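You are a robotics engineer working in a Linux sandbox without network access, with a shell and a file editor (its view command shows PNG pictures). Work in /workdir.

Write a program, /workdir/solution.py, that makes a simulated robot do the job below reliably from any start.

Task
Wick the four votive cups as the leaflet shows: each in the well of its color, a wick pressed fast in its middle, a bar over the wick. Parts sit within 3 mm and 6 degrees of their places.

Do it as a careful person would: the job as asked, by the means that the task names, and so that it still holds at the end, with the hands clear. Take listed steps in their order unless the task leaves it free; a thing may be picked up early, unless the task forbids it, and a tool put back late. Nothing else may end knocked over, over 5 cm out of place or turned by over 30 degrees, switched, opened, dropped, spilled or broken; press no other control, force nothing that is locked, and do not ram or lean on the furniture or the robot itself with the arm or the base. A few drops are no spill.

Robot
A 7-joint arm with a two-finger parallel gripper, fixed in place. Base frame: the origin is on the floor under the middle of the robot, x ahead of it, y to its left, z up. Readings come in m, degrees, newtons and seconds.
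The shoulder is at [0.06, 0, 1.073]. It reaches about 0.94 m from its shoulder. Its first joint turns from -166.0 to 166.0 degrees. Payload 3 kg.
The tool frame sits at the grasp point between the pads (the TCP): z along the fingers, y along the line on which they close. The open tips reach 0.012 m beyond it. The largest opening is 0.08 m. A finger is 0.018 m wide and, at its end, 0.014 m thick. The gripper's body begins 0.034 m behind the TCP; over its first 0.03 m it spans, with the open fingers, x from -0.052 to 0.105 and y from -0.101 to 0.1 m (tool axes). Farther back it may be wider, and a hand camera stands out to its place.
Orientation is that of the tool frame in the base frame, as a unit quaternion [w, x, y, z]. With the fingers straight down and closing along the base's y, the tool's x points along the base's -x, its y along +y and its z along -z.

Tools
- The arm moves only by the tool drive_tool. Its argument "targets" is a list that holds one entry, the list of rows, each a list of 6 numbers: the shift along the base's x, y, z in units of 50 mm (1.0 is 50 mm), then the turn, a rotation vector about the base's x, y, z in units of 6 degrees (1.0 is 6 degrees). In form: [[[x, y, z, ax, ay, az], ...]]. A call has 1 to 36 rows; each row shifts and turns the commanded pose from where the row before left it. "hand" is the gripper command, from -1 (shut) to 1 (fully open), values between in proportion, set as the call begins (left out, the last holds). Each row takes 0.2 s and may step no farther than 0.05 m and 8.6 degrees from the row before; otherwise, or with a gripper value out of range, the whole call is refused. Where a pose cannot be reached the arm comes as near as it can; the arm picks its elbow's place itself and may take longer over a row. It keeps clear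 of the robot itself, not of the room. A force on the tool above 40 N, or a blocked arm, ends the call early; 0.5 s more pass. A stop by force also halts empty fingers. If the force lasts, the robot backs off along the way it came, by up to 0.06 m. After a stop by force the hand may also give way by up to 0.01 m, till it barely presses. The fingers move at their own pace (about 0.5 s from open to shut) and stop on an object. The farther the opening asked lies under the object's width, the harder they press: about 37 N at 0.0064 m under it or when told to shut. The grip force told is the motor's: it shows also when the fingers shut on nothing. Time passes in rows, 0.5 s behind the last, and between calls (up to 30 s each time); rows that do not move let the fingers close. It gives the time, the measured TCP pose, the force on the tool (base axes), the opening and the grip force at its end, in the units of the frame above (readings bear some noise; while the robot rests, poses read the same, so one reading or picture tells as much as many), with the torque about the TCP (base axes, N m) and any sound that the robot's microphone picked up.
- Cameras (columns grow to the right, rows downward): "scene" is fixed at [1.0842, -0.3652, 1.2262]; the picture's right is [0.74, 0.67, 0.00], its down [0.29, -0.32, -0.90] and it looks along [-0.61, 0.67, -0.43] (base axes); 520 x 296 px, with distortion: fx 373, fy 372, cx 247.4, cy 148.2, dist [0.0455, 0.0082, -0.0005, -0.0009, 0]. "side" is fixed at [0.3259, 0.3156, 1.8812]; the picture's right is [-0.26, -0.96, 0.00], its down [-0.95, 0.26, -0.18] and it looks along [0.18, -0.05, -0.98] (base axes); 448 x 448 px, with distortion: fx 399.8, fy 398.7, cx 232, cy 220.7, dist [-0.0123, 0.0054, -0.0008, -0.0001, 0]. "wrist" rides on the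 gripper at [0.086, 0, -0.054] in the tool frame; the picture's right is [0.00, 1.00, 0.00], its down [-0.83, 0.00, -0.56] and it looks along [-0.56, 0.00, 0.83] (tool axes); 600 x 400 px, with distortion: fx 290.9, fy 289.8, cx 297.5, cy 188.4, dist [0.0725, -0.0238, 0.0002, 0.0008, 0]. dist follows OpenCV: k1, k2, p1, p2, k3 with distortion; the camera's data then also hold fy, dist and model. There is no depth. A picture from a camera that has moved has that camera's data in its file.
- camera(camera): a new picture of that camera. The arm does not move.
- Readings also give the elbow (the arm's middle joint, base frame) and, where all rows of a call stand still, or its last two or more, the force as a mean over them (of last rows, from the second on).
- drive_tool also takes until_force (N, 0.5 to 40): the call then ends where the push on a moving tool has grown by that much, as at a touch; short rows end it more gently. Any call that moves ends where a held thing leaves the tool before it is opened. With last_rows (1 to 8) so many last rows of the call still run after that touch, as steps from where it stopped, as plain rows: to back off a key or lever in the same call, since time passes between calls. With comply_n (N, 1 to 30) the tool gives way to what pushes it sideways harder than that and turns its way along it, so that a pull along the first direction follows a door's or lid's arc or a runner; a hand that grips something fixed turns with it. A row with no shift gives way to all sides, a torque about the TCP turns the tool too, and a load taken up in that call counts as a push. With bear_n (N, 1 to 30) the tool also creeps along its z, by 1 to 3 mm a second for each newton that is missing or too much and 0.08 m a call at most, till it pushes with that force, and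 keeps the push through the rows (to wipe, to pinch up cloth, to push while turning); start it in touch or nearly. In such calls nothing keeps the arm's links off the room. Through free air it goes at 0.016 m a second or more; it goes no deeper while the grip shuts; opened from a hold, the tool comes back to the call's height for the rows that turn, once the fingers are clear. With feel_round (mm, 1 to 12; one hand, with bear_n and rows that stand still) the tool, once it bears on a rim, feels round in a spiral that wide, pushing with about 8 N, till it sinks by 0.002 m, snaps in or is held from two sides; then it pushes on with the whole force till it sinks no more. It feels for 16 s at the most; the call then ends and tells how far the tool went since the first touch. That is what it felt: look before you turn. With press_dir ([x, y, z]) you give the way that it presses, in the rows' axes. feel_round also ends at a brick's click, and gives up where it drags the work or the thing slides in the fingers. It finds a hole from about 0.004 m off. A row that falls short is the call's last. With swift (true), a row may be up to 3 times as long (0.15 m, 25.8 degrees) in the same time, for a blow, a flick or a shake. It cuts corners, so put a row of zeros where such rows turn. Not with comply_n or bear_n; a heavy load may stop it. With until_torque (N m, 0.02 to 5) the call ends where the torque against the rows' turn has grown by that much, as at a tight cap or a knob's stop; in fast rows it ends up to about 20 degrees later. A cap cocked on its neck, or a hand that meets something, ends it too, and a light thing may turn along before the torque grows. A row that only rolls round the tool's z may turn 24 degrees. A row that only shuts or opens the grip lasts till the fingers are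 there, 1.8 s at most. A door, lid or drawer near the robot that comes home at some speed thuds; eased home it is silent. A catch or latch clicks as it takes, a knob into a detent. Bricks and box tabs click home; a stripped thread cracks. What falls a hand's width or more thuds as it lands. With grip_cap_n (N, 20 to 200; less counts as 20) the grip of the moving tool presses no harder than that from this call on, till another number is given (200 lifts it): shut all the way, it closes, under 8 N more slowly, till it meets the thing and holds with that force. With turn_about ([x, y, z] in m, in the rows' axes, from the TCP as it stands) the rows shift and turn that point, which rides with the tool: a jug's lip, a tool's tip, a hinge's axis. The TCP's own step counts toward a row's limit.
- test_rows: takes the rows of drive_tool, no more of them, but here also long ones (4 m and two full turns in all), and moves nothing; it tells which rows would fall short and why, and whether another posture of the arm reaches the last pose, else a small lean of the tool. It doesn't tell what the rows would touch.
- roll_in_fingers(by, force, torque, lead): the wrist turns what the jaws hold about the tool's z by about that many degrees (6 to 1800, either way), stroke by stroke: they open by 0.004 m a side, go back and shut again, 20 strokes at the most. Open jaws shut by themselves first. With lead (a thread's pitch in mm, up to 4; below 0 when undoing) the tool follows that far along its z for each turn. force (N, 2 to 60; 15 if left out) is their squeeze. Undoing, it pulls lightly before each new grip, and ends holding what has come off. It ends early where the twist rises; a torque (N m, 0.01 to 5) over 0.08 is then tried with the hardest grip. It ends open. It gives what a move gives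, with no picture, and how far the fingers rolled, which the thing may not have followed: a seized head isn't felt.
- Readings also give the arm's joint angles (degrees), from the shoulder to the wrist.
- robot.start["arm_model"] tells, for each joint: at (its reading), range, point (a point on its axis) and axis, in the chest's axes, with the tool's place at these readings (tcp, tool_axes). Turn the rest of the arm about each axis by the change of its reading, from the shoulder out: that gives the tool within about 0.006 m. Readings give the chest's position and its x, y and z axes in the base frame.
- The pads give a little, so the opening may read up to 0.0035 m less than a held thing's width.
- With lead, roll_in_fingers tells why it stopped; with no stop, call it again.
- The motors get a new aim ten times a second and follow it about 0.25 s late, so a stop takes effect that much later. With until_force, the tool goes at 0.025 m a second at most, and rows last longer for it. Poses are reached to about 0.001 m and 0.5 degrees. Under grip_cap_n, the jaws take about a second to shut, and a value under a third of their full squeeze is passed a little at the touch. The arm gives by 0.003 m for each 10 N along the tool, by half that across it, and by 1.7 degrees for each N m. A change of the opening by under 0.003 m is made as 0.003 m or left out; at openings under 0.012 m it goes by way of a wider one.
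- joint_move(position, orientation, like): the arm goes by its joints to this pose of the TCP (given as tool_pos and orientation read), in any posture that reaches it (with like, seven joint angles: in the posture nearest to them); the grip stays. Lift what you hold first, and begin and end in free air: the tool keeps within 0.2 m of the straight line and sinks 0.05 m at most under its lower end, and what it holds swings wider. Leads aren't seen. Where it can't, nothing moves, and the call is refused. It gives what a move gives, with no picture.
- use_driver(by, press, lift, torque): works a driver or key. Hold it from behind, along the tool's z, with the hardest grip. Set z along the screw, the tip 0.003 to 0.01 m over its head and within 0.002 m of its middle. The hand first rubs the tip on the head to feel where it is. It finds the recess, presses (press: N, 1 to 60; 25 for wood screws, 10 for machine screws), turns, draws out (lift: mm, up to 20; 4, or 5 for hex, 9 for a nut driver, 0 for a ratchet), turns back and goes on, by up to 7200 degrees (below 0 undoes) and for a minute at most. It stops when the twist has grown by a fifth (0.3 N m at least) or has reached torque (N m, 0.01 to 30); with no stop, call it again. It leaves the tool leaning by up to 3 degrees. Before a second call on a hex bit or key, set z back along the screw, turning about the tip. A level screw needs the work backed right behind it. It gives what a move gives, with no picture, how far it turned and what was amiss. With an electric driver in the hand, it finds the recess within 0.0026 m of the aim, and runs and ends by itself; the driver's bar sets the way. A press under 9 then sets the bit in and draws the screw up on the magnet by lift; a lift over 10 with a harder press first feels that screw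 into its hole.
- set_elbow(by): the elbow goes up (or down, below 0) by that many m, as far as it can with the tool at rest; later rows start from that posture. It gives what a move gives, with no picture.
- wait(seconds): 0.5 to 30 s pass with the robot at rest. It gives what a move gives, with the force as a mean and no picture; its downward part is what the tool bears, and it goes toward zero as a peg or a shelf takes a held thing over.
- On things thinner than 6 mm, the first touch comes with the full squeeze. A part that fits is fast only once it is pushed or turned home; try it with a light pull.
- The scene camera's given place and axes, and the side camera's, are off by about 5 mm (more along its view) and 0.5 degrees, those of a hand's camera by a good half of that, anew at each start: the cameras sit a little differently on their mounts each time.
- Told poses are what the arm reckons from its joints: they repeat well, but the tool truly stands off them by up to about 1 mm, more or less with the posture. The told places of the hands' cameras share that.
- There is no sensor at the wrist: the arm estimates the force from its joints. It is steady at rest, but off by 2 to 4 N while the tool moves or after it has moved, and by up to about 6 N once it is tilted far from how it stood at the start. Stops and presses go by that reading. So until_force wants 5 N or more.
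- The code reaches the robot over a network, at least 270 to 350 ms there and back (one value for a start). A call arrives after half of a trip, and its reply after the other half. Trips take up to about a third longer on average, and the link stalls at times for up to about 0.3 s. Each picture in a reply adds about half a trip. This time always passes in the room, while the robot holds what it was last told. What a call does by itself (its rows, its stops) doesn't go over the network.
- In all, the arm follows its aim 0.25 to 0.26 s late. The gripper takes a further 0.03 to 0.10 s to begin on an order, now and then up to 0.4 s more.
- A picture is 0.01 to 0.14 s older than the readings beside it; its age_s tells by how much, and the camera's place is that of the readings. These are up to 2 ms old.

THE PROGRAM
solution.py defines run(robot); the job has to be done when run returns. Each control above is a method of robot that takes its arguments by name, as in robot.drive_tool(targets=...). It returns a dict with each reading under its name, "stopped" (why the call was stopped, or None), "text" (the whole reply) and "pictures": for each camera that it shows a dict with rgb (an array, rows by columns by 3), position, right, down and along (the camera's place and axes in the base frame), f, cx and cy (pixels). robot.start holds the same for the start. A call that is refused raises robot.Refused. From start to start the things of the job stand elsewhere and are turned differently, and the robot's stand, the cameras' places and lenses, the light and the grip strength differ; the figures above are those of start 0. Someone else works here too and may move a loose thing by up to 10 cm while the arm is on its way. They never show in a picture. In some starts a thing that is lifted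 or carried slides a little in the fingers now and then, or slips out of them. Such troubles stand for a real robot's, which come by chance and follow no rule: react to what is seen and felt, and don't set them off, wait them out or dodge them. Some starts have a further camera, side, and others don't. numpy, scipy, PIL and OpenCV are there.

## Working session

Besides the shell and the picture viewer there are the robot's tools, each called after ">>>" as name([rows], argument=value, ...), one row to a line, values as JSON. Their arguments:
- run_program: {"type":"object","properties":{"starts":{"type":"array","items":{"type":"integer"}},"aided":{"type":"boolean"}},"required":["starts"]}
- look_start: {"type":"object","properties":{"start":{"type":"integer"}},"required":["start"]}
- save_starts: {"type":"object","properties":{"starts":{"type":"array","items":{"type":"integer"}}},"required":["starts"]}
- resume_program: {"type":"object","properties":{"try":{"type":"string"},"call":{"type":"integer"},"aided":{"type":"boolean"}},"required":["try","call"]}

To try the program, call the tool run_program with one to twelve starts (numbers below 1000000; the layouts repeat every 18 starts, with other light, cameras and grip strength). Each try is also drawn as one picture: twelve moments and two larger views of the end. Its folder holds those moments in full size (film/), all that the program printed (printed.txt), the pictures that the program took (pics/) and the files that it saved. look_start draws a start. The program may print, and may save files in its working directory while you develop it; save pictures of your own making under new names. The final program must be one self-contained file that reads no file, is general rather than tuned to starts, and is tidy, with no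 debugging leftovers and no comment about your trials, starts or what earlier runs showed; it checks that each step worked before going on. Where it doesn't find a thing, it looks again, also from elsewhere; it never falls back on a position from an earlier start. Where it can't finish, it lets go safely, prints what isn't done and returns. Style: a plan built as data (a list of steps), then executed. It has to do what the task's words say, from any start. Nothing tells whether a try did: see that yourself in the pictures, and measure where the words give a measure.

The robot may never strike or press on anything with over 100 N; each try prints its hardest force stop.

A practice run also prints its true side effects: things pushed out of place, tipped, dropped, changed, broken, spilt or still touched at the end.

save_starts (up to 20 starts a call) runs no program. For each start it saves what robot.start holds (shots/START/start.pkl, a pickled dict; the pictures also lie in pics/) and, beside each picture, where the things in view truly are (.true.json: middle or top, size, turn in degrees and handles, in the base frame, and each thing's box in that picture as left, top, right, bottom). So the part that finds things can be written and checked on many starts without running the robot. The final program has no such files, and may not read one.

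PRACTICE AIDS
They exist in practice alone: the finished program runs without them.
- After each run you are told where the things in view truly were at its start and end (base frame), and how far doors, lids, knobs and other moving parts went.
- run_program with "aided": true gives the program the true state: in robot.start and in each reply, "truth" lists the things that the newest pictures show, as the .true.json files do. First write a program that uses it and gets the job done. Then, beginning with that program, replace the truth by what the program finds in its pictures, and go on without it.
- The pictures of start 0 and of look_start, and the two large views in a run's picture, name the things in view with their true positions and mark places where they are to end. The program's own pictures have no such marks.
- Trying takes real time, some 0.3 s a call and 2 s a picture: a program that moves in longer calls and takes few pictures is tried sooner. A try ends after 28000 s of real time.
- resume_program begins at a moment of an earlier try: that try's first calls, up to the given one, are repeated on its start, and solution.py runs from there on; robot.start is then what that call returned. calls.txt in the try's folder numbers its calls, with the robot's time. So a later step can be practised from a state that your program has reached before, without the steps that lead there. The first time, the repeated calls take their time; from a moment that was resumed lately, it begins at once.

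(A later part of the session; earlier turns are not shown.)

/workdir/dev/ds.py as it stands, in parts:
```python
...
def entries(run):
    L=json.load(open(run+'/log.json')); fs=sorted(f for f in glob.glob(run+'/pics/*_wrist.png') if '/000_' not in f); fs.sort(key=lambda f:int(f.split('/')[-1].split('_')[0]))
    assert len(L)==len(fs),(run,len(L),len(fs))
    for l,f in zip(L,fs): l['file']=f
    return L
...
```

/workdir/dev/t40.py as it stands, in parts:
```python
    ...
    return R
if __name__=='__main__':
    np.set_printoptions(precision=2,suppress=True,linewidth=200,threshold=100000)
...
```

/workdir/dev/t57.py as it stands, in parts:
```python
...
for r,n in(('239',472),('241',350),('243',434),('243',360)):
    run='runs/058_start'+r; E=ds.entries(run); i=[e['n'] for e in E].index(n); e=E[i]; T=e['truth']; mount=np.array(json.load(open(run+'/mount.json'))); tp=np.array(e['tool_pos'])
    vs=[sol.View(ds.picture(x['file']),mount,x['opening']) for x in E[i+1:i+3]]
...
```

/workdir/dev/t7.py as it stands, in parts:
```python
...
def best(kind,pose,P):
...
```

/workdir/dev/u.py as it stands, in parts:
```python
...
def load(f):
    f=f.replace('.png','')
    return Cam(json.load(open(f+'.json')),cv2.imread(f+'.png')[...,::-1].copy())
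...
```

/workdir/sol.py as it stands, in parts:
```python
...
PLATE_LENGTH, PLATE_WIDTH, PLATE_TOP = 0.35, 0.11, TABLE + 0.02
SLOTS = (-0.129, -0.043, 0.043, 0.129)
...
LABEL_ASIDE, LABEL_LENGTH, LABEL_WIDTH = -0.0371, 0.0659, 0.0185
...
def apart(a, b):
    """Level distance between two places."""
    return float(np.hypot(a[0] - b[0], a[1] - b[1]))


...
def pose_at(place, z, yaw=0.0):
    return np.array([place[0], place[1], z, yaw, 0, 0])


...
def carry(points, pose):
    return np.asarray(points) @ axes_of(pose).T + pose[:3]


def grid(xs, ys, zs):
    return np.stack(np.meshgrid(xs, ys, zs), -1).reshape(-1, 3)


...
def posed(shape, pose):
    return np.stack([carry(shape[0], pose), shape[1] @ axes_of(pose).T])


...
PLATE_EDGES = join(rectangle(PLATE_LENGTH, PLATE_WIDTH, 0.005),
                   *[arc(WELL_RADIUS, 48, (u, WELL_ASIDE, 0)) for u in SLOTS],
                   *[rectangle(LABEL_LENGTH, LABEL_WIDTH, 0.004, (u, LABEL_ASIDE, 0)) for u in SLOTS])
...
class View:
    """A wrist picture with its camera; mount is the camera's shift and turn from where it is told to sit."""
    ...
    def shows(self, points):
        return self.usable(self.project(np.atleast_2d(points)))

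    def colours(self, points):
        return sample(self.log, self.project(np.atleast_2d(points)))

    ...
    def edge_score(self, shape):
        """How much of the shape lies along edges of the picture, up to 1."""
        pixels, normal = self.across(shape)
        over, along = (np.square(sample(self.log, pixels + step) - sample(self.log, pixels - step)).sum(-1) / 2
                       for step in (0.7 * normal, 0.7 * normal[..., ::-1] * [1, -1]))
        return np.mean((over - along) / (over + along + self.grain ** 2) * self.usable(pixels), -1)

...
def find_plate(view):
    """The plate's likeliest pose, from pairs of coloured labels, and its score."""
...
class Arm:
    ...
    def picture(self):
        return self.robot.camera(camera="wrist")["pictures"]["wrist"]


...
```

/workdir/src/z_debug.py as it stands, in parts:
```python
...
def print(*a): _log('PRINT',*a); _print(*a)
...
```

```bash
cd /workdir; head -30 runs/062_start313/out.txt | cut -c1-200; ls runs/062_start313/pics | head -30; head -40 runs/062_start323/out.txt | cut -c1-200; sed -n 1,330p src/a_vision.py
```

```text
   0.0 #0 > survey
  48.0 #26 PRINT survey of the table: the plate is not to be seen
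  48.0 #26 > survey
 100.1 #52 PRINT survey of the table: the plate is not to be seen
 100.1 #52 > survey
 149.0 #78 PRINT survey of the table: the plate is not to be seen
 149.0 #78 > survey
 201.8 #104 PRINT survey of the table: the plate is not to be seen
 201.8 #104 > survey
 251.4 #130 PRINT survey of the table: the plate is not to be seen
 251.4 #130 > survey
 303.8 #156 PRINT survey of the table: the plate is not to be seen
 307.9 #157 PRINT Not done: survey of the table, white cup, green cup, blue cup, red cup, wick in the white cup, wick in the green cup, wick in the blue cup, wick in the red cup, bar on the white cup,
 307.9 #157 JOB END
 307.9 #157 end
000_scene.json
000_scene.png
000_side.json
000_side.png
000_wrist.json
000_wrist.png
002_wrist.json
002_wrist.png
005_wrist.json
005_wrist.png
007_wrist.json
007_wrist.png
010_wrist.json
010_wrist.png
012_wrist.json
012_wrist.png
015_wrist.json
015_wrist.png
017_wrist.json
017_wrist.png
020_wrist.json
020_wrist.png
022_wrist.json
022_wrist.png
025_wrist.json
025_wrist.png
028_wrist.json
028_wrist.png
030_wrist.json
030_wrist.png
   0.0 #0 > survey
  40.8 #20   m plate q0.89 d [ 0.  -0.  -0.5  0.1  0.   0.2] tool  err [-4.7  1.8 -0.5] tilt 0
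  40.8 #20   m plate q0.82 d [ 0.6 -0.2  0.4 -0.1 -0.  -0. ] tool  err [-4.1  1.6  0.4] tilt 0
  40.8 #20   m plate q0.92 d [ 0.  -0.5 -1.1  0.1 -0.   0.2] tool  err [-4.7  1.3 -1.1] tilt 0
  40.8 #20   m plate q0.91 d [-0.4 -1.9 -1.2  0.2 -0.2  0.3] tool  err [-5.2 -0.1 -1.2] tilt 0
  40.8 #20   m plate q0.93 d [ 7.5 -2.5 -1.6  0.1  0.   0. ] tool [-24.5   4.1 177. ] err [ 2.7 -0.7 -1.6] tilt 0
  40.8 #20   m plate q0.91 d [ 3.3 -5.  -1.5  0.1 -0.1  0.3] tool [-54.9 -35.3 165.4] err [-1.5 -3.2 -1.5] tilt 0
  40.8 #20   m plate q0.92 d [ 0.  -0.6 -1.2  0.1 -0.1  0.2] tool [-96.9  -0.6 150. ] err [-4.8  1.2 -1.2] tilt 0
  40.8 #20   m plate q0.89 d [ 5.1  2.4 -1.5  0.1 -0.1 -0.1] tool [-65.   43.5 161.9] err [ 0.3  4.2 -1.5] tilt 0
  40.8 #20   calibrate 8 ([-0.0034  0.0009 -0.0015  0.1567 -0.0871  0.1048],[ 0.1872  0.7155  0.76   -4.5235  0.      0.    ],0.8929)
  40.8 #20 PRINT survey of the table: the plate's wells and labels cannot be made out
  40.8 #20 > survey
  83.4 #40   m plate q0.88 d [-3.8  0.8 -0.7  0.1  0.   0.2] tool  err [-4.7  1.6 -0.7] tilt 0
  83.4 #40   m plate q0.92 d [-4.2  0.6 -0.9  0.1 -0.1  0.2] tool  err [-5.1  1.4 -0.9] tilt 0
  83.4 #40   m plate q0.88 d [-4.5 -0.9 -1.2  0.3 -0.2  0.4] tool  err [-5.4 -0.1 -1.2] tilt 0
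  83.4 #40   m plate q0.92 d [ 3.8 -1.3 -1.3  0.1 -0.   0. ] tool [-24.1   0.5 176.7] err [ 2.9 -0.5 -1.3] tilt 0
  83.4 #40   m plate q0.91 d [-0.6 -3.8 -1.6  0.1 -0.1  0.3] tool [-58.9 -35.7 164.5] err [-1.5 -3.  -1.6] tilt 0
  83.4 #40   m plate q0.91 d [-3.5  0.6 -1.3  0.1 -0.1  0.2] tool [-97.5   2.8 148.7] err [-4.4  1.4 -1.3] tilt 0
  83.4 #40   m plate q0.90 d [ 1.1  3.5 -1.4  0.1 -0.1 -0.1] tool [-61.3  43.  162.2] err [ 0.2  4.2 -1.4] tilt 0
  83.4 #40   calibrate 7 ([-0.0031  0.0006 -0.0014  0.1011 -0.1419  0.1164],[ 0.1873  0.7156  0.76   -4.538   0.      0.    ],0.9032)
  83.4 #40   stock + <cup white [0.0261 0.555  0.792  0.    ] l0 p0 s0.92 m0> <cup green [0.1661 0.5357 0.792  0.    ] l0 p0 s0.84 m0> <wick  [0.3442 0.6009 0.74   0.    ] l0 p0 s0.93 m0> <wick  [0.44
  83.4 #40   stock + <wick  [0.4891 0.7351 0.74   0.    ] l0 p0 s0.76 m0> <bar  [  0.4664   0.5846   0.754  122.    ] l0 p0 s0.89 m0> -
  83.4 #40   stock + <cup red [-0.2003  0.4711  0.792   0.    ] l0 p0 s0.90 m0> -
  83.4 #40   stock + <cup blue [-0.0673  0.7575  0.792   0.    ] l0 p0 s0.90 m0> -
  83.4 #40 > seat_cup white
  83.4 #40   > approach <cup white [0.0263 0.5559 0.792  0.    ] l0 p0 s0.97 m0> <g 90+0 t0+0 h(0, 0, -0.012) w0.056>
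  93.3 #42     m cup q0.82 d [0.  0.1 0.  0.  0.1 0.1] tool [ 2.2  0.5 86.9] err [-0.5  0.4  0. ] tilt 0
  96.3 #44     m cup q0.80 d [ 0.1 -0.1  0.1  0.   0.1 -0. ] tool [ 0.3 -0.4 23.6] err [-0.4  0.4  0.1] tilt 0
 101.7 #47     m cup q0.62 d [-0.   0.2  0.1  0.  -0.2 -0. ] tool [  0.9  -0.1 -12.1] err [-0.4  0.5  0.1] tilt 0
 101.7 #47   < approach -> True
 105.5 #49   = pick_up <cup white [0.0256 0.5545 0.792  0.    ] l0 p0 s0.97 m0> <g 90+0 t0+0 h(0, 0, -0.012) w0.056> -> True
 110.7 #52   m plate q0.88 d [-0.1 -0.4 -0.1 -0.   0.   0. ] tool  err [-0.8  0.2 -0.1] tilt 0
 113.2 #53   > line_up  0.0002
 113.2 #54     m held cup q0.77 d [-0.1 -0.2  0.2  0.  -0.4  0.1] tool [  1.    0.2 -12.3] err [-0.1 -0.  -0. ] tilt 0
 113.2 #54     m plate q0.87 d [ 0.4  0.1  0.1 -0.   0.   0. ] tool  err [-0.4  0.2 -0. ] tilt 0
 115.2 #55     miss [-0.95 -1.13] False
 115.2 #56     m held cup q0.70 d [-0.4 -0.3  0.5  0.  -0.3  0.1] tool [  1.1   0.3 -12.4] err [-0.2  0.5  0. ] tilt 0
 115.2 #56     m plate q0.87 d [-0.2  0.   0.2 -0.   0.   0. ] tool  err [-0.6  0.3  0.2] tilt 0
 115.2 #56     miss [-0.33 -0.08] True
 115.2 #56   < line_up -> [ 0.0598  0.7375  0.826   0.     -0.2654  0.1073]
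"""Wick four votive cups: seat each cup in the well of its colour, press a wick fast in it, lay a bar over the wick.

All things are found in the wrist camera's pictures, by matching their outlines. Lengths are in m, angles in degrees.
A pose is [x, y, z, yaw, lean about x, lean about y] of a cup's rim, a wick's foot, a bar's top, the plate's top or the
leaflet's foot. A shape is a pair of arrays: points on an outline and the outline's direction at each of them.
"""
import contextlib
import copy
import functools
import itertools
from dataclasses import dataclass, replace

import cv2
import numpy as np
from scipy.optimize import least_squares
from scipy.spatial import Delaunay
from scipy.spatial.transform import Rotation

# ---------------------------------------------------------------------------------------------------------- dimensions

COLOURS = ("white", "green", "blue", "red")
TABLE = 0.74
PLATE_LENGTH, PLATE_WIDTH, PLATE_TOP = 0.35, 0.11, TABLE + 0.02
SLOTS = (-0.129, -0.043, 0.043, 0.129)
WELL_ASIDE, WELL_RADIUS, WELL_FLOOR = 0.012, 0.0288, PLATE_TOP - 0.008
LABEL_ASIDE, LABEL_LENGTH, LABEL_WIDTH = -0.0371, 0.0659, 0.0185
CUP_RADIUS, CUP_BORE, CUP_BASE, CUP_HEIGHT, CUP_FLOOR, CUP_FLANK = 0.028, 0.025, 0.026, 0.052, 0.006, 0.0485
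WICK_HEIGHT, WICK_WIDTH, TAB_RADIUS = 0.075, 0.0024, 0.01
BAR_LENGTH, BAR_WIDTH, BAR_HEIGHT, BAR_BODY, HOLE_RADIUS = 0.074, 0.016, 0.014, 0.009, 0.002
PLUG_ROOT, PLUG_END, FUNNEL_RADIUS = 0.046, 0.043, 0.005
LEAFLET_WIDTH, LEAFLET_RISE = 0.42, np.array([0, 0.135, 0.265])
SEATED_RIM = WELL_FLOOR + CUP_HEIGHT
ON_TABLE = {"cup": TABLE + CUP_HEIGHT, "wick": TABLE, "bar": TABLE + BAR_HEIGHT}
IN_PLACE = {"cup": SEATED_RIM, "wick": WELL_FLOOR + CUP_FLOOR, "bar": SEATED_RIM + BAR_BODY}
MIDDLE = {"cup": -CUP_HEIGHT / 2, "wick": WICK_HEIGHT / 2, "bar": -BAR_HEIGHT / 2}
RESTING_LEANS = {"cup": (0, 90), "wick": (0, 97), "bar": (0, 90, 180)}
LEANS = {"cup": (0, 20, 35, 50, 70, 90), "wick": (0, 25, 38, 65, 75, 86, 97, 110), "bar": (0, 90, 180)}

SHOULDER = np.array([0.06, 0, 1.073])
CAMERA_PLACE = np.array([0.0862, 0, -0.0536])
CAMERA_AXES = np.array([[0, 1, 0], [-0.827, 0, -0.5622], [-0.5622, 0, 0.827]]).T
UP = np.array([0, 0, 1.0])


# ------------------------------------------------------------------------------------------------------------ geometry

def unit(angle):
    return np.array([np.cos(np.radians(angle)), np.sin(np.radians(angle)), 0])


def bearing(vector):
    return float(np.degrees(np.arctan2(vector[1], vector[0])))


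def apart(a, b):
    """Level distance between two places."""
    return float(np.hypot(a[0] - b[0], a[1] - b[1]))


def level(vector):
    return np.array([vector[0], vector[1], 0])


def wrap(angle, middle=0.0, period=360):
    return middle + (angle - middle + period / 2) % period - period / 2


def turn(vector):
    return Rotation.from_rotvec(vector, degrees=True).as_matrix()


def pose_at(place, z, yaw=0.0):
    return np.array([place[0], place[1], z, yaw, 0, 0])


def axes_of(pose):
    return Rotation.from_euler("ZYX", [pose[3], pose[5], pose[4]], degrees=True).as_matrix()


def carry(points, pose):
    return np.asarray(points) @ axes_of(pose).T + pose[:3]


def grid(xs, ys, zs):
    return np.stack(np.meshgrid(xs, ys, zs), -1).reshape(-1, 3)


def arc(radius, count, centre=(0, 0, 0), middle=0, half=180):
    angles = np.radians(middle + half * ((2 * np.arange(count) + 1) / count - 1))
    cos, sin = np.cos(angles), np.sin(angles)
    return np.stack([radius * np.c_[cos, sin, 0 * cos] + centre, np.c_[-sin, cos, 0 * cos]])


def line(start, end, count):
    start, span = np.array(start, float), np.subtract(end, start)
    share = (np.arange(count)[:, None] + 0.5) / count
    return np.stack([start + share * span, span / np.linalg.norm(span) + 0 * share])


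def join(*shapes):
    return np.concatenate(shapes, 1)


def polygon(corners, step):
    return join(*[line(a, b, round(np.linalg.norm(b - a) / step)) for a, b in zip(corners, np.roll(corners, -1, 0))])


def rectangle(length, width, step, centre=(0, 0, 0)):
    corners = np.array([(-1, -1, 0), (1, -1, 0), (1, 1, 0), (-1, 1, 0)])
    return polygon(corners * [length / 2, width / 2, 0] + centre, step)


def posed(shape, pose):
    return np.stack([carry(shape[0], pose), shape[1] @ axes_of(pose).T])


def shifted(shape, offsets):
    """The shape once for each offset."""
    return np.stack(np.broadcast_arrays(shape[0] + offsets[..., None, :], shape[1]))


PLATE_EDGES = join(rectangle(PLATE_LENGTH, PLATE_WIDTH, 0.005),
                   *[arc(WELL_RADIUS, 48, (u, WELL_ASIDE, 0)) for u in SLOTS],
                   *[rectangle(LABEL_LENGTH, LABEL_WIDTH, 0.004, (u, LABEL_ASIDE, 0)) for u in SLOTS])
RIM_EDGES = join(arc(CUP_RADIUS - 0.00015, 72), arc(CUP_BORE, 72))
TAB_EDGE = arc(TAB_RADIUS - 0.0002, 32, (0, 0, 0.001))
ROD = line([0, 0, 0.016], [0, 0, WICK_HEIGHT - 0.002], 32)
ROD_END = line([0, 0, WICK_HEIGHT - 0.016], [0, 0, WICK_HEIGHT - 0.002], 12)
BAR_TOP = rectangle(BAR_LENGTH, BAR_WIDTH, 0.002)
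BAR_PROFILE = np.array([(BAR_LENGTH / 2, BAR_WIDTH / 2, 0), (BAR_LENGTH / 2, BAR_WIDTH / 2, -BAR_BODY),
                        (PLUG_ROOT / 2, BAR_WIDTH / 2, -BAR_BODY), (PLUG_END / 2, BAR_WIDTH / 2, -BAR_HEIGHT)])
BAR_FACES = [join(BAR_TOP, arc(HOLE_RADIUS, 16)),
             polygon(np.r_[BAR_PROFILE, BAR_PROFILE[::-1] * [-1, 1, 1]], 0.002),
             join(rectangle(PLUG_END, BAR_WIDTH, 0.002, -BAR_HEIGHT * UP), arc(FUNNEL_RADIUS, 32, -BAR_HEIGHT * UP),
                  shifted(BAR_TOP[:, np.abs(BAR_TOP[0, :, 0]) > PLUG_ROOT / 2 + 0.003], -BAR_BODY * UP))]
LEAFLET_EDGES = join(line([-LEAFLET_WIDTH / 2, 0, 0], [LEAFLET_WIDTH / 2, 0, 0], 42),
                     *[line([x, 0, 0], [x, 0, 0] + LEAFLET_RISE / 2, 15)
                       for x in (-LEAFLET_WIDTH / 2, LEAFLET_WIDTH / 2)])

SURFACES = {
    "cup": np.concatenate([arc(CUP_RADIUS, 24, (0, 0, z))[0] for z in np.linspace(-CUP_HEIGHT, 0, 4)]),
    "wick": np.r_[grid(0, 0, np.linspace(0, WICK_HEIGHT, 11)), TAB_EDGE[0, ::4]],
    "bar": np.r_[grid(np.linspace(-0.5, 0.5, 13) * BAR_LENGTH, [-BAR_WIDTH / 2, BAR_WIDTH / 2], [-BAR_BODY, 0]),
                 grid([-PLUG_END / 2, PLUG_END / 2], [-BAR_WIDTH / 2, BAR_WIDTH / 2], -BAR_HEIGHT)],
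    "plate": grid(np.linspace(-0.5, 0.5, 36) * PLATE_LENGTH, np.linspace(-0.5, 0.5, 7) * PLATE_WIDTH, 0),
    "leaflet": np.concatenate([grid(np.linspace(-0.5, 0.5, 29) * LEAFLET_WIDTH, 0, 0) + share * LEAFLET_RISE
                               for share in np.linspace(0, 1, 21)]),
}


def resting(kind, place, floor, yaw, lean, pitch=0.0):
    """The pose of a part that touches a level floor, with its middle over the place."""
    pose = np.array([0, 0, 0, yaw, lean, pitch], float)
    pose[:3] = level(place - carry(MIDDLE[kind] * UP, pose)) + (floor - carry(SURFACES[kind], pose)[:, 2].min()) * UP
    return pose


# ------------------------------------------------------------------------------------------------------------ pictures

def sample(image, pixels, border=cv2.BORDER_REPLICATE):
    """The image's values at an array of pixel places."""
    rows = np.ascontiguousarray(pixels, np.float32).reshape(-1, pixels.shape[-2], 2)
    values = cv2.remap(image, rows, None, cv2.INTER_LINEAR, borderMode=border)
    return values.reshape(pixels.shape[:-1] + image.shape[2:])


def slopes(image):
    return cv2.Sobel(image, -1, 1, 0, scale=1 / 8), cv2.Sobel(image, -1, 0, 1, scale=1 / 8)


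class View:
    """A wrist picture with its camera; mount is the camera's shift and turn from where it is told to sit."""

    def __init__(self, picture, mount, opening):
        left, _, right = np.linalg.svd(np.array([picture[key] for key in ("right", "down", "along")]).T)
        self.told_axes, self.told_place = left @ right, np.array(picture["position"], float)
        self.tool_axes = self.told_axes @ CAMERA_AXES.T
        self.tool = self.told_place - self.tool_axes @ CAMERA_PLACE
        self.focal = np.array([picture["f"], picture["fy"]])
        self.centre = np.array([picture["cx"], picture["cy"]])
        self.lens = np.array(picture["dist"], float)
        self.remount(mount)

        self.tone = cv2.GaussianBlur(np.asarray(picture["rgb"], np.float32) + 20, (0, 0), 0.7)
        self.log = np.log(self.tone)
        self.grain = 2.5 * float(np.sqrt(np.median(np.square(slopes(self.log)).sum((0, 3)))))
        self.wood = np.median(self.log[::4, ::4] - self.log[::4, ::4, 1:2], (0, 1))
        self.clear = np.ones(self.log.shape[:2], np.float32)
        pad = grid([-0.011, 0.011], [-0.001, 0.016], [-0.008, 0.0115])
        shank = np.r_[grid([-0.011, 0.011], [0.007, 0.016], -0.006), grid([-0.014, 0.016], [0.008, 0.04], -0.05)]
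        fingers = [(part + [0, opening / 2, 0]) * [1, side, 1] for part in (pad, shank) for side in (-1, 1)]
        self.clear = self.without(*[self.tool + part @ self.tool_axes.T for part in fingers]).clear

    def remount(self, mount):
        self.place = self.told_place + self.told_axes @ mount[:3]
        self.axes = self.told_axes @ turn(mount[3:])

    def unmasked(self):
        view = copy.copy(self)
        view.clear = np.ones_like(self.clear)
        return view

    def without(self, *bodies):
        """The same view with whatever these convex bodies cover left out."""
        view = copy.copy(self)
        view.clear = self.clear.copy()
        for body in bodies:
            body = body[(body - self.place) @ self.axes[:, 2] > 0.01]
            if len(body) > 2:
                hull = cv2.convexHull(self.project(body).round().astype(np.int32))
                cv2.fillConvexPoly(view.clear, hull, 0)
                cv2.polylines(view.clear, [hull], True, 0, 5)
        return view

    def project(self, points):
        local = (points - self.place) @ self.axes
        depth = np.maximum(local[..., 2], 1e-3)
        x, y = np.clip(local[..., 0] / depth, -1.5, 1.5), np.clip(local[..., 1] / depth, -1.2, 1.2)
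        k1, k2, p1, p2, k3 = self.lens
        r = x * x + y * y
        gain = 1 + r * (k1 + r * (k2 + r * k3))
        bent = [x * gain + 2 * p1 * x * y + p2 * (r + 2 * x * x), y * gain + p1 * (r + 2 * y * y) + 2 * p2 * x * y]
        return np.stack(bent, -1) * self.focal + self.centre

    def pixel(self, points):
        """The size of a pixel at these points."""
        return np.linalg.norm(points - self.place, axis=-1) / self.focal[0]

    def usable(self, pixels):
        return sample(self.clear, pixels, cv2.BORDER_CONSTANT) > 0.99

    def shows(self, points):
        return self.usable(self.project(np.atleast_2d(points)))

    def colours(self, points):
        return sample(self.log, self.project(np.atleast_2d(points)))

    def across(self, shape):
        """The shape's pixels, and the unit steps across it there."""
        pixels = self.project(shape[0])
        ahead = self.project(shape[0] + 1e-4 * shape[1]) - pixels
        return pixels, ahead[..., ::-1] * [1, -1] / (np.linalg.norm(ahead, axis=-1, keepdims=True) + 1e-12)

    def edge_score(self, shape):
        """How much of the shape lies along edges of the picture, up to 1."""
        pixels, normal = self.across(shape)
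        over, along = (np.square(sample(self.log, pixels + step) - sample(self.log, pixels - step)).sum(-1) / 2
                       for step in (0.7 * normal, 0.7 * normal[..., ::-1] * [1, -1]))
        return np.mean((over - along) / (over + along + self.grain ** 2) * self.usable(pixels), -1)

    def rod_score(self, shape):
        """How much of the shape lies along a thin stripe, up to 1."""
        pixels, normal = self.across(shape)
        step = (WICK_WIDTH / 2 / self.pixel(shape[0]) + 1.5)[..., None] * normal
        middle, left, right = (sample(self.log, pixels + side * step) for side in (0, -1, 1))
        power = np.maximum((left - middle) * (right - middle), 0).sum(-1)
        return np.mean(power / (power + self.grain ** 2) * self.usable(pixels), -1)

    def seek(self, shape, reach, width):
        """For each point the step across the shape to the nearest clear edge (or stripe that wide), and its weight."""
        pixels, normal = self.across(shape)
        steps = np.arange(-reach - 0.5, reach + 0.6, 0.5)
        ways = pixels[:, None] + steps[:, None] * normal[:, None]

        def contrast(aside):
            near, far = (sample(self.tone, ways + ((aside + more) * normal)[:, None]) for more in (-0.6, 0.6))
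            return np.linalg.norm(far - near, axis=-1)

        half = np.maximum(width / 2 / self.pixel(shape[0]), 0.9)[:, None]
        strength = np.sqrt(contrast(half) * contrast(-half)) if width else contrast(0)
        peak = (strength[:, 1:-1] >= strength[:, :-2]) & (strength[:, 1:-1] >= strength[:, 2:])
        best = np.argmax(peak * strength[:, 1:-1] * np.exp(-(steps[1:-1] / reach) ** 2), 1)
        each = np.arange(len(best))
        before, top, after = (strength[each, best + i] for i in range(3))
        found, usable = peak[each, best], self.usable(pixels)
        shift = steps[best + 1] + found * 0.25 * (before - after) / np.minimum(before - 2 * top + after, -1e-9)
        noise = 0.7 * self.grain * sample(self.tone, pixels).mean(-1)
        return pixels, normal, shift, found * usable * top ** 2 / (top ** 2 + noise ** 2), usable


class Overhead:
    """A view redrawn as from straight above, true to scale for things at the height z."""

    def __init__(self, view, z):
        height = view.place[2] - z
        self.pitch = height / view.focal[0]
        spread = np.array(view.clear.shape[::-1]) / 2 / view.focal
        rays = grid([-spread[0], 0, spread[0]], [-spread[1], 0, spread[1]], 1) @ view.axes.T
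        corners = view.place + height * np.clip(rays / np.maximum(-rays[:, 2:], 0.1), -1.5, 1.5)
        self.origin = np.array([*corners.min(0)[:2], z])
        xs, ys = (np.arange(self.origin[i], corners[:, i].max(), self.pitch) for i in (0, 1))
        pixels = view.project(np.stack(np.broadcast_arrays(xs, ys[:, None], z), -1))
        self.log, self.clear, self.grain = sample(view.log, pixels), view.usable(pixels), view.grain

    def place(self, column, row):
        return self.origin + self.pitch * np.array([column, row, 0])

    def index(self, place):
        return tuple(np.round((place - self.origin)[1::-1] / self.pitch).astype(int))

    def blur(self, image, size):
        return cv2.GaussianBlur(image, (0, 0), size / self.pitch)

    def match(self, shape):
        """The edge score of a level shape, for every place."""
        gx, gy = slopes(self.log)
        weight = self.clear / ((gx * gx + gy * gy).sum(-1) + self.grain ** 2)
        columns, rows = np.round(shape[0, :, :2] / self.pitch).astype(int).T
        half = max(np.abs(columns).max(), np.abs(rows).max())
        double = 2 * np.arctan2(shape[1, :, 0], -shape[1, :, 1])
        score = 0
        for field, part in ((gx * gx - gy * gy, np.cos(double)), (2 * gx * gy, np.sin(double))):
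            kernel = np.zeros((2 * half + 1, 2 * half + 1), np.float32)
            np.add.at(kernel, (rows + half, columns + half), part / len(part))
            score = score + cv2.filter2D(field.sum(-1) * weight, -1, kernel, borderType=cv2.BORDER_CONSTANT)
        return score

    def strips(self, tint, length, width):
        """For every place, how clearly a strip of this size outdoes both its sides in the tint, and its yaw."""
        image = self.blur(self.log @ np.float32(tint), max(width / 8, 0.3 * self.pitch))
        pixels = np.stack(np.meshgrid(*map(np.arange, image.shape[::-1])), -1)
        half, yaws, scores = int(length / 2 / self.pitch), np.arange(0, 180, 6), []
        for yaw in yaws:
            aside = (0.8 * width / self.pitch + 1) * unit(yaw + 90)[:2]
            rise = image - np.maximum(sample(image, pixels + aside), sample(image, pixels - aside))
            columns, rows = np.round(np.outer(unit(yaw)[:2], np.arange(-half, half + 1))).astype(int) + half
            kernel = np.zeros((2 * half + 1, 2 * half + 1), np.float32)
            np.add.at(kernel, (rows, columns), 1 / len(rows))
            scores.append(cv2.filter2D(rise / (np.abs(rise) + 0.1) * self.clear, -1, kernel))
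        return np.max(scores, 0), yaws[np.argmax(scores, 0)]
```

```bash
cd /workdir; cat dev/show.py; python3 dev/show.py 3 0.7 062/313:2 062/313:4 062/313:6 062/313:8 062/313:10 062/313:12 2>&1 | tail -3
```

```text
import sys,cv2,numpy as np,glob
sys.path[:0]=['dev']; import ds
# python3 dev/show.py cols scale run/start:n ...
cols,sc=int(sys.argv[1]),float(sys.argv[2]); im=[]
for a in sys.argv[3:]:
    r,n=a.split(':'); e=min(ds.entries('runs/'+r.replace('/','_start')),key=lambda e:abs(e['n']-int(n))); i=cv2.resize(cv2.imread(e['file']),None,fx=sc,fy=sc,interpolation=cv2.INTER_AREA if sc<1 else cv2.INTER_CUBIC)
    cv2.putText(i,a,(4,14),0,0.45,(0,0,255),1); im.append(i)
im+=[im[0]*0]*(-len(im)%cols)
cv2.imwrite('/tmp/a.png',np.vstack([np.hstack(im[i:i+cols]) for i in range(0,len(im),cols)]))
```

View /tmp/a.png

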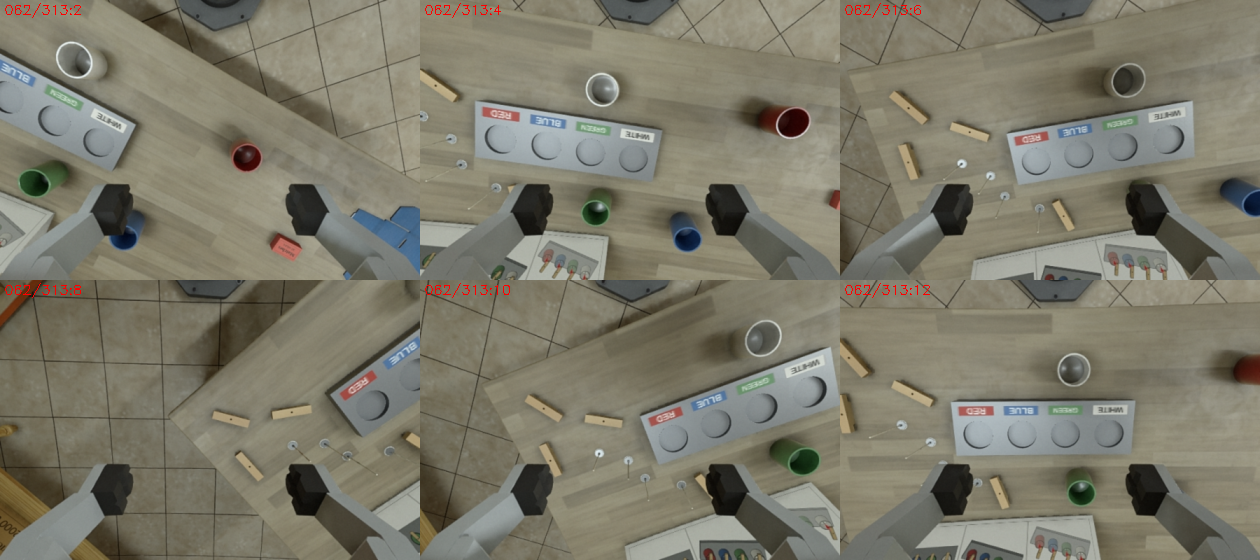

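```bash
cd /workdir; sed -n 330,520p src/a_vision.py; cat dev/ds.py
```

```text
        return np.max(scores, 0), yaws[np.argmax(scores, 0)]

    def peaks(self, score, least, spacing, most):
        size = 2 * int(spacing / self.pitch) + 1
        tops = (score >= cv2.dilate(score, np.ones((size, size), np.uint8))) & (score > least) & self.clear
        found = sorted(zip(*np.nonzero(tops)), key=lambda at: -score[at])[:most]
        return [(self.place(column, row), float(score[row, column])) for row, column in found]


CLOSE_REACHES = (3, 2, 1.5, 1.5, 1.5)


def fit(model, guess, spread, reaches=CLOSE_REACHES):
    """Pull a model onto the pictures' edges; model(values) lists (view, shape, stripe width or 0).

    spread tells how far each value is likely to be off. Gives the values and the share of the outline that fits.
    """
    spread, change = np.array(spread, float), np.zeros(len(guess))
    identity = np.eye(len(guess))
    for reach in reaches:
        found = [view.seek(shape, reach, width) for view, shape, width in model(guess + change * spread)]
        pixels, normal, shift, weight, usable = (np.concatenate(parts) for parts in zip(*found))
        rates = np.zeros((len(pixels), len(guess)))
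        for i in np.nonzero(spread)[0]:
            moved = [view.project(shape[0]) for view, shape, _ in model(guess + (change + identity[i] / 1e3) * spread)]
            rates[:, i] = ((np.concatenate(moved) - pixels) * normal).sum(-1) * 1e3
        step = np.zeros(len(guess))
        for _ in range(6):
            trust = weight / (1 + ((shift - rates @ step) / (0.3 * reach)) ** 2) ** 2
            step = np.linalg.solve(rates.T @ (rates * trust[:, None]) + identity, rates.T @ (trust * shift) - change)
        change += step
    fitting = np.sum(weight * (np.abs(shift - rates @ step) < 0.8))
    return guess + change * spread, float(fitting / max(usable.sum(), 0.3 * len(usable)))


# ------------------------------------------------------------------------------------------------------ finding things

@dataclass(eq=False)
class Part:
    kind: str
    pose: np.ndarray
    score: float = 1.0
    colour: str = None
    seen_from: float = np.inf
    misses: int = 0
    doubtful: bool = False

    def surface(self):
        return carry(SURFACES[self.kind], self.pose)

    @property
    def middle(self):
        return carry(MIDDLE.get(self.kind, 0) * UP, self.pose)

    @property
    def floor(self):
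        return float(self.surface()[:, 2].min())

    @property
    def lean(self):
        return min(LEANS[self.kind], key=lambda lean: abs(lean - self.pose[4]))

    @property
    def pitched(self):
        return self.kind == "bar" and abs(self.pose[5]) > 7

    @property
    def standing(self):
        return not self.lean and not self.pitched and self.floor < TABLE + 0.005


def colour_name(log):
    red, green, blue = log
    if red - green > 0.45 and green - blue < 0.45:
        return "red"
    if green - red > 0.05 and green - blue > 0.2:
        return "green"
    if blue - red > 0.12:
        return "blue"
    if abs(red - green) < 0.25 and green - blue < 0.38:
        return "white"
    return None


def cup_colour(views, pose):
    """The colour of a cup's wall, however the cup lies."""
    wall = carry(arc(CUP_BORE - 0.001, 40, -0.003 * UP)[0], pose)
    return colour_name(np.median(np.concatenate([view.colours(wall) for view in views]), 0))


def find_cups(view, floor=TABLE):
    """Upright cups show as pairs of rings."""
    overhead = Overhead(view, floor + CUP_HEIGHT)
    found = overhead.peaks(overhead.match(join(arc(CUP_RADIUS, 150), arc(CUP_BORE - 0.0003, 150))), 0.72, 0.02, 12)
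    cups = [Part("cup", pose_at(place, place[2]), score) for place, score in found]
    for cup in cups:
        cup.colour = colour_name(np.median(view.colours(arc(CUP_BORE - 0.003, 40, cup.pose[:3])[0]), 0))
    return [cup for cup in cups if cup.colour]


def find_wicks(view):
    """Wicks show as grey discs on the yellower wood, each with a rod rising from its middle."""
    overhead = Overhead(view, TABLE + 0.001)
    blueness = overhead.log[..., 2] - overhead.log[..., 0]
    nudges = 0.8 * overhead.pitch * grid(range(-2, 3), range(-2, 3), 0)
    wicks = []
    for place, _ in overhead.peaks(overhead.blur(blueness, 0.005) - overhead.blur(blueness, 0.014), 0.015, 0.012, 120):
        inner, outer = (view.colours(arc(radius, 24, place)[0]) for radius in (0.006, 0.015))
        steps = (inner - outer) @ [-1, 0, 1]
        step = np.median(steps)
        tab, ground = (np.median(ring - ring[:, 1:2], 0) for ring in (inner, outer))
        glare = np.median(outer[:, 1]) > np.log(255)
        on_wood = step > 0.09 and np.abs(ground - view.wood).max() < 0.12
        if not (glare or on_wood) or step > 0.4 or np.abs(tab - [0.04, 0, -0.06]).max() > 0.12:
            continue
        spots = level(place) + TABLE * UP + nudges
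        disc, rod = view.edge_score(shifted(TAB_EDGE, spots)), view.rod_score(shifted(ROD, spots))
        best = np.argmax(disc + rod)
        even = np.mean(np.abs(steps - step) < 0.35 * step)
        score = max(0.4 * disc[best] + 0.4 * even + 0.2 * rod[best], glare * (0.4 * disc[best] + 0.6 * rod[best]))
        if score > 0.6:
            wicks.append(Part("wick", pose_at(spots[best], TABLE), float(score)))
    return wicks


def find_bars(view):
    """Bars show as oblongs round a dark dot."""
    overhead = Overhead(view, ON_TABLE["bar"])
    red = overhead.log[..., 0]
    wooden = overhead.blur(red - overhead.log[..., 2], 0.005) > 0.08
    dots = (overhead.blur(red, 0.004) - overhead.blur(red, 0.001)) * wooden
    yaws = np.arange(0, 180, 2.0)
    outlines = np.stack([posed(BAR_TOP[:, ::2], pose_at([0, 0], 0, yaw)) for yaw in yaws], 1)
    bars = []
    for place, _ in overhead.peaks(dots, 0.04, 0.006, 400):
        if np.percentile(view.colours(arc(0.0055, 12, place)[0])[:, 0], 20) - view.colours(place)[0, 0] > 0.06:
            scores = view.edge_score(shifted(outlines, place))
            if scores.max() > 0.68:
                bars.append(Part("bar", pose_at(place, place[2], yaws[scores.argmax()]), float(scores.max())))
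    return bars


def find_plate(view):
    """The plate's likeliest pose, from pairs of coloured labels, and its score."""
    overhead = Overhead(view, PLATE_TOP)
    red, green, blue = np.moveaxis(overhead.log, -1, 0)
    labels = []
    for vivid in (red - green > 0.35, np.minimum(green - red, green - blue) > 0.02, blue - red > 0.03):
        mask = cv2.morphologyEx((vivid & overhead.clear).astype(np.uint8), cv2.MORPH_CLOSE, np.ones((5, 5), np.uint8))
        for outline in cv2.findContours(mask, cv2.RETR_EXTERNAL, cv2.CHAIN_APPROX_SIMPLE)[0]:
            middle, size, _ = cv2.minAreaRect(outline)
            if np.all(np.abs(np.sort(size) * overhead.pitch - [LABEL_WIDTH, LABEL_LENGTH]) < [0.008, 0.012]):
                labels.append(overhead.place(*middle))
    poses = []
    for first in labels:
        for second in labels:
            gaps, yaw = apart(first, second) / (SLOTS[1] - SLOTS[0]), bearing(second - first)
            if round(gaps) in (1, 2, 3) and abs(gaps - round(gaps)) < 0.08:
                poses += [pose_at(first - u * unit(yaw) - LABEL_ASIDE * unit(yaw + 90), PLATE_TOP, yaw)
                          for u in SLOTS[:-round(gaps)]]
    scored = [(pose, float(view.edge_score(posed(PLATE_EDGES, pose)))) for pose in poses]
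    return max(scored, key=lambda found: found[1], default=(None, 0.0))


def read_labels(views, plate):
    """Which colour belongs to which slot of the plate."""
    slots = {}
    for u in SLOTS:
        patch = carry(grid(u + np.linspace(-0.03, 0.03, 21), LABEL_ASIDE + np.array([-0.007, 0.007]), 0), plate)
        names = [colour_name(np.median(view.colours(patch), 0)) for view in views if view.shows(patch).all()]
        slots[max(COLOURS, key=lambda name: names.count(name) * (1 if name == "white" else 3))] = u
    return slots


def find_leaflet(views, plate):
    """The leaflet's pose, from the long line behind the plate where the wood gives way to paper, and its score."""
    along, back = np.arange(-0.55, 0.55, 0.01), np.arange(0.04, 0.5, 0.004)
    blueness = [view.log[..., 2] - view.log[..., 0] for view in views]
    best = (None, 0.0)
    for yaw in bearing(plate - np.r_[SHOULDER, 0, 0, 0]) - 90 + np.arange(-45, 46, 1.5):
        behind = unit(yaw + 90)
        points = level(plate) + TABLE * UP + along[:, None] * unit(yaw) + back[:, None, None] * behind
        paler = seen = 0
        for view, blue in zip(views, blueness):
            near, far = view.project(points - 0.006 * behind), view.project(points + 0.006 * behind)
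            usable = view.usable(near) & view.usable(far)
            paler = paler + usable * np.clip((sample(blue, far) - sample(blue, near)) / 0.08, -1, 1)
            seen = seen + usable
        local = np.abs((points - plate[:3]) @ axes_of(plate))
        off_plate = (local[..., 0] > PLATE_LENGTH / 2 + 0.015) | (local[..., 1] > PLATE_WIDTH / 2 + 0.015)
        scores = (off_plate * paler / np.maximum(seen, 1)).astype(np.float32)
import json,glob,numpy as np,cv2
def entries(run):
    L=json.load(open(run+'/log.json')); fs=sorted(f for f in glob.glob(run+'/pics/*_wrist.png') if '/000_' not in f); fs.sort(key=lambda f:int(f.split('/')[-1].split('_')[0]))
    assert len(L)==len(fs),(run,len(L),len(fs))
    for l,f in zip(L,fs): l['file']=f
    return L
def picture(f):
    d=json.load(open(f.replace('.png','.json'))); d['rgb']=cv2.imread(f)[...,::-1].copy(); return d
RUNS=sorted(glob.glob('runs/033_*')+glob.glob('runs/034_*')+glob.glob('runs/016_*'))
def things(run):
    T={}
    for l in entries(run):
        if l['tag'] in('survey','plate'):
            for t in l['truth']: T[(t['name'],tuple(np.round(t['centre'],2)))]=t
    return list(T.values())
```

```bash
cd /workdir; sed -n 520,655p src/a_vision.py; cat > dev/t65.py <<'E'
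import sys,glob,json,pickle,numpy as np
sys.path[:0]=['.','dev']; import ds,sol
from sol import *
from multiprocessing import Pool
def one(d):
    try: E=[e for e in ds.entries(d) if e['n']<=20]
    except Exception: return None
    T=[t for e in E for t in e['truth'] or [] if 'plate' in t['name']]
    if not T: return None
    try: mount=np.array(json.load(open(d+'/mount.json')))
    except Exception: mount=np.zeros(6)
    V=[View(ds.picture(e['file']),mount,e['opening']) for e in E]
    c=T[0]['centre']; best=None
    for yaw in (T[0]['yaw'],T[0]['yaw']+180):
        p=pose_at(c,PLATE_TOP,yaw); sc=sum(v.edge_score(posed(PLATE_EDGES,p)) for v in V)
        if best is None or sc>best[0]: best=sc,p
    p=best[1]; L=[]
    for u in SLOTS:
        patch=carry(grid(u+np.linspace(-0.03,0.03,21),LABEL_ASIDE+np.array([-0.007,0.007]),0),p)
        L.append([np.median(v.colours(patch),0) for v in V if v.shows(patch).all()])
    pl=carry(grid(np.linspace(-0.16,0.16,30),[-0.022,0.048],0),p)
    PL=[np.median(v.colours(pl),0) for v in V if v.shows(pl).mean()>0.8]
    fp=[find_plate(v) for v in V]; ok=[(round(s,2) if q is not None and apart(q,p)<0.02 else -round(s,2)) for q,s in fp]
    whole=[bool(v.shows(posed(PLATE_EDGES,p)[0]).mean()>0.8) for v in V]
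    return dict(d=d,plate=p,L=L,PL=PL,wood=[v.wood for v in V],ok=ok,whole=whole)
if __name__=='__main__':
    D={}
    for d in sorted(glob.glob('runs/*/log.json')):
        d=d[:-9]
        if int(d[5:8])>=35: D[int(d.split('start')[1])]=d
    with Pool(8) as P: R=[r for r in P.map(one,list(D.values())) if r]
    pickle.dump(R,open('dev/colours.pkl','wb')); print(len(R))
E
nproc; time python3 dev/t65.py
```

```text
        scores = (off_plate * paler / np.maximum(seen, 1)).astype(np.float32)
        scores = cv2.GaussianBlur(cv2.blur(scores, (41, 1), borderType=cv2.BORDER_CONSTANT), (3, 3), 0)
        if scores.max() > best[1]:
            best = pose_at(points.reshape(-1, 3)[scores.argmax()], TABLE, yaw), float(scores.max())
    return best


# ---------------------------------------------------------------------------------------------------- measuring things

def outline(kind, view, pose):
    """What a thing at this pose shows to the view, as terms for fit."""
    if kind == "wick":
        return [(view, posed(TAB_EDGE, pose), 0), (view, posed(ROD, pose), WICK_WIDTH)]
    if kind == "bar":
        return [(view, posed(BAR_FACES[round(pose[4] / 90)], pose), 0)]
    if kind in ("rim", "plate"):
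        return [(view, posed(RIM_EDGES if kind == "rim" else PLATE_EDGES, pose), 0)]
    eye = (view.place - pose[:3]) @ axes_of(pose)
    front, half = bearing(eye), np.degrees(np.arccos(min(CUP_RADIUS / np.hypot(eye[0], eye[1]), 0.99)))
    foot = arc(CUP_RADIUS, 32, -CUP_FLANK * UP, front, 0.8 * half)
    if kind == "held cup":
        sides = [arc(CUP_RADIUS - 0.0003, 12, middle=front + side * 82, half=22) for side in (-1, 1)]
        return [(view.unmasked(), posed(join(foot, arc(CUP_BORE, 48, middle=front, half=105), *sides), pose), 0)]
    flanks = [CUP_RADIUS * unit(front + side * half) for side in (-1, 1)]
    if pose[4] < 45:
        sides = [line(x - 0.046 * UP, x - 0.012 * UP, 12) for x in flanks]
        return [(view, posed(join(foot, RIM_EDGES, *sides), pose), 0)]
    base = -CUP_HEIGHT * UP
    near_end = RIM_EDGES[:, ::3] if eye[2] > MIDDLE["cup"] else arc(CUP_BASE, 48, base)
    ends = arc(CUP_RADIUS, 24, middle=front, half=half), arc(CUP_BASE, 24, base, front, half)
    return [(view, posed(join(near_end, *ends, *[line(x - 0.046 * UP, x, 24) for x in flanks]), pose), 0)]


def measure(kind, views, guesses, spread, search=(0.004, 0.004, 0), reaches=CLOSE_REACHES):
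    """A thing's exact pose near one of the guesses, and how well it fits; search spans the tool's level x, y and up."""
    def model(pose):
        return [term for view in views for term in outline(kind, view, pose)]

    views, found = np.atleast_1d(views), []
    heading = turn([0, 0, bearing(views[0].tool_axes[:, 1]) - 90])
    for guess in np.atleast_2d(guesses):
        step = 1.5 * views[0].pixel(guess[:3])
        offsets = grid(*[step * np.arange(-(span // step), span // step + 1) for span in search]) @ heading.T
        scores = -np.linalg.norm(offsets, axis=1) * 5
        for view, shape, width in model(guess):
            scores += (view.rod_score if width else view.edge_score)(shifted(shape[:, ::2], offsets))
        found.append((scores.max(), guess + np.r_[offsets[scores.argmax()], 0, 0, 0]))
    likeliest = sorted(found, key=lambda pair: -pair[0])[:3]
    return max((fit(model, guess, spread, reaches) for _, guess in likeliest), key=lambda pair: pair[1])


def calibrate(views, plate):
    """The camera's mount and the plate's pose that make all views of the plate agree, and how well they do."""
    def model(values):
        for view in views:
            view.remount(values[:6])
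        return [(view, posed(PLATE_EDGES, values[6:]), 0) for view in views]

    def misses(change):
        pixels = [view.project(shape[0]) for view, shape, _ in model(guess + change * spread)]
        return np.r_[np.concatenate([(now - mark)[view.usable(mark)][::8].ravel()
                                     for view, now, mark in zip(views, pixels, marks)]), change]

    guess = np.r_[np.zeros(6), plate]
    spread = np.array([0.004] * 3 + [0.4] * 3 + [0.005, 0.005, 0, 1, 0, 0])
    alone = [measure("plate", view, plate, [0.005, 0.005, 0.005, 1, 0.5, 0.5], (0.022, 0.022, 0), (6, 4, 3, 2, 2))[0]
             for view, _, _ in model(guess)]
    marks = [view.project(carry(PLATE_EDGES[0], pose)) for view, pose in zip(views, alone)]
    rough = guess + least_squares(misses, np.zeros(12), loss="cauchy").x * spread
    values, quality = fit(model, rough, spread, (4, 3, 2, 1.5, 1.5, 1.5))
    return values[:6], values[6:], quality


def wick_swing(view, stance):
    """How far a held wick has swung about the line on which the fingers close, by where its tab shows."""
    def score(swing):
        pose = np.r_[stance[:4], 0, swing]
        spots = grid(0, [-0.0007, 0, 0.0007], -np.arange(0.065, 0.0721, 0.0007)) @ axes_of(pose).T
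        return view.edge_score(shifted(posed(TAB_EDGE, pose), spots)).max()

    return max(range(-36, 37), key=score)


def has_risen(rim, before, after):
    """Whether the cup with this rim is higher in the later view, by what its pixels match best."""
    radii = np.linspace(CUP_BORE - 0.001, CUP_RADIUS + 0.001, 6)
    points = np.concatenate([arc(radius, 90, rim[:3])[0] for radius in radii])
    points = points[before.shows(points) & after.shows(points)]
    shifts = grid(*[np.linspace(-0.002, 0.002, 9)] * 2, np.linspace(-0.001, 0.005, 13))
    misfit = np.abs(after.colours(points + shifts[:, None]) - before.colours(points)).mean((1, 2))
    return bool(misfit[shifts[:, 2] < 0.0007].min() > 1.15 * misfit[shifts[:, 2] > 0.0013].min())


# --------------------------------------------------------------------------------------------- things that have fallen

STRIPS = {"cup": (0.045, 2 * CUP_RADIUS), "wick": (WICK_HEIGHT - 0.005, WICK_WIDTH), "bar": (BAR_LENGTH, BAR_HEIGHT)}
STRIP_TWISTS = {"cup": range(0, 360, 15), "wick": (-2, 2, 178, 182), "bar": (-2, 2, 178, 182)}
TINTS = {"wick": (0, 0, 1), "bar": (2, 0, -1), "white": (-1, 0, 1.3), "green": (-1, 1, 0), "blue": (-1, 0, 1),
         "red": (1, -1, 0)}
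FLOORS = {"cup": (TABLE, PLATE_TOP, WELL_FLOOR), "wick": (TABLE, PLATE_TOP, SEATED_RIM),
          "bar": (TABLE, PLATE_TOP, SEATED_RIM - 0.002)}
SURE_FIT, SURE_FIT_ON_PLATE = {"cup": 0.62, "wick": 0.55, "bar": 0.68}, 0.75
FALLEN = [0.003, 0.003, 0.0005, 4, 0.3, 0]


def find_strips(view, kind, colour):
    """Where such parts may be lying, any way up: they show as strips of their own tint."""
    overhead = Overhead(view, TABLE + {"cup": CUP_RADIUS, "wick": 0.005, "bar": 0.012}[kind])
    scores, yaws = overhead.strips(TINTS[colour or kind], *STRIPS[kind])
    parts = []
    for place, clearness in overhead.peaks(scores, 0.25, 0.02, 20):
        shade = np.median(view.colours(arc(STRIPS[kind][1] / 4, 24, place)[0]), 0)
        if 0.3 < apart(place, SHOULDER) < 0.92 and colour_name(shade) in ([colour] if colour else ["white", None]):
            yaw = yaws[overhead.index(place)] + 90 * (kind == "wick")
            parts.append(Part(kind, resting(kind, place, TABLE, yaw, RESTING_LEANS[kind][1]), clearness, colour))
    return parts


def recognise(kind, views, sightings, floors):
    """How a part rests near one of these sightings, flat on one of the floors or propped up, and how well that fits."""
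    pitches, found = (0, -17, 17) if kind == "bar" else (0,), []
    for lean in LEANS[kind]:
        twists, span = (STRIP_TWISTS[kind], 0.009) if lean or kind == "bar" else ((0,), 0.018)
        guesses = [resting(kind, seen.middle, floor, seen.pose[3] + twist, lean, pitch)
                   for seen, floor, twist, pitch in itertools.product(sightings, floors, twists, pitches)]
        pose, quality = measure(kind, views, guesses, [0.003, 0.003, 0.005, 4, 4, 5 * (kind == "bar")], (span, span, 0))
        found.append(Part(kind, pose, quality + (0.12 if lean == 180 else 0)))  # an underside has faint edges
    best = max(found, key=lambda part: part.score)
    for lean, floor in itertools.product(RESTING_LEANS[kind], floors):
        flat = resting(kind, best.middle, floor, best.pose[3], lean)
        if np.abs(carry(SURFACES[kind], flat) - best.surface()).max() < 0.004:
            return measure(kind, views, flat, FALLEN if lean else [*FALLEN[:4], 0, 0])[0], best.score
    return best.pose, best.score
2
140
real	0m47.879s
user	1m14.920s
sys	0m18.853s
```

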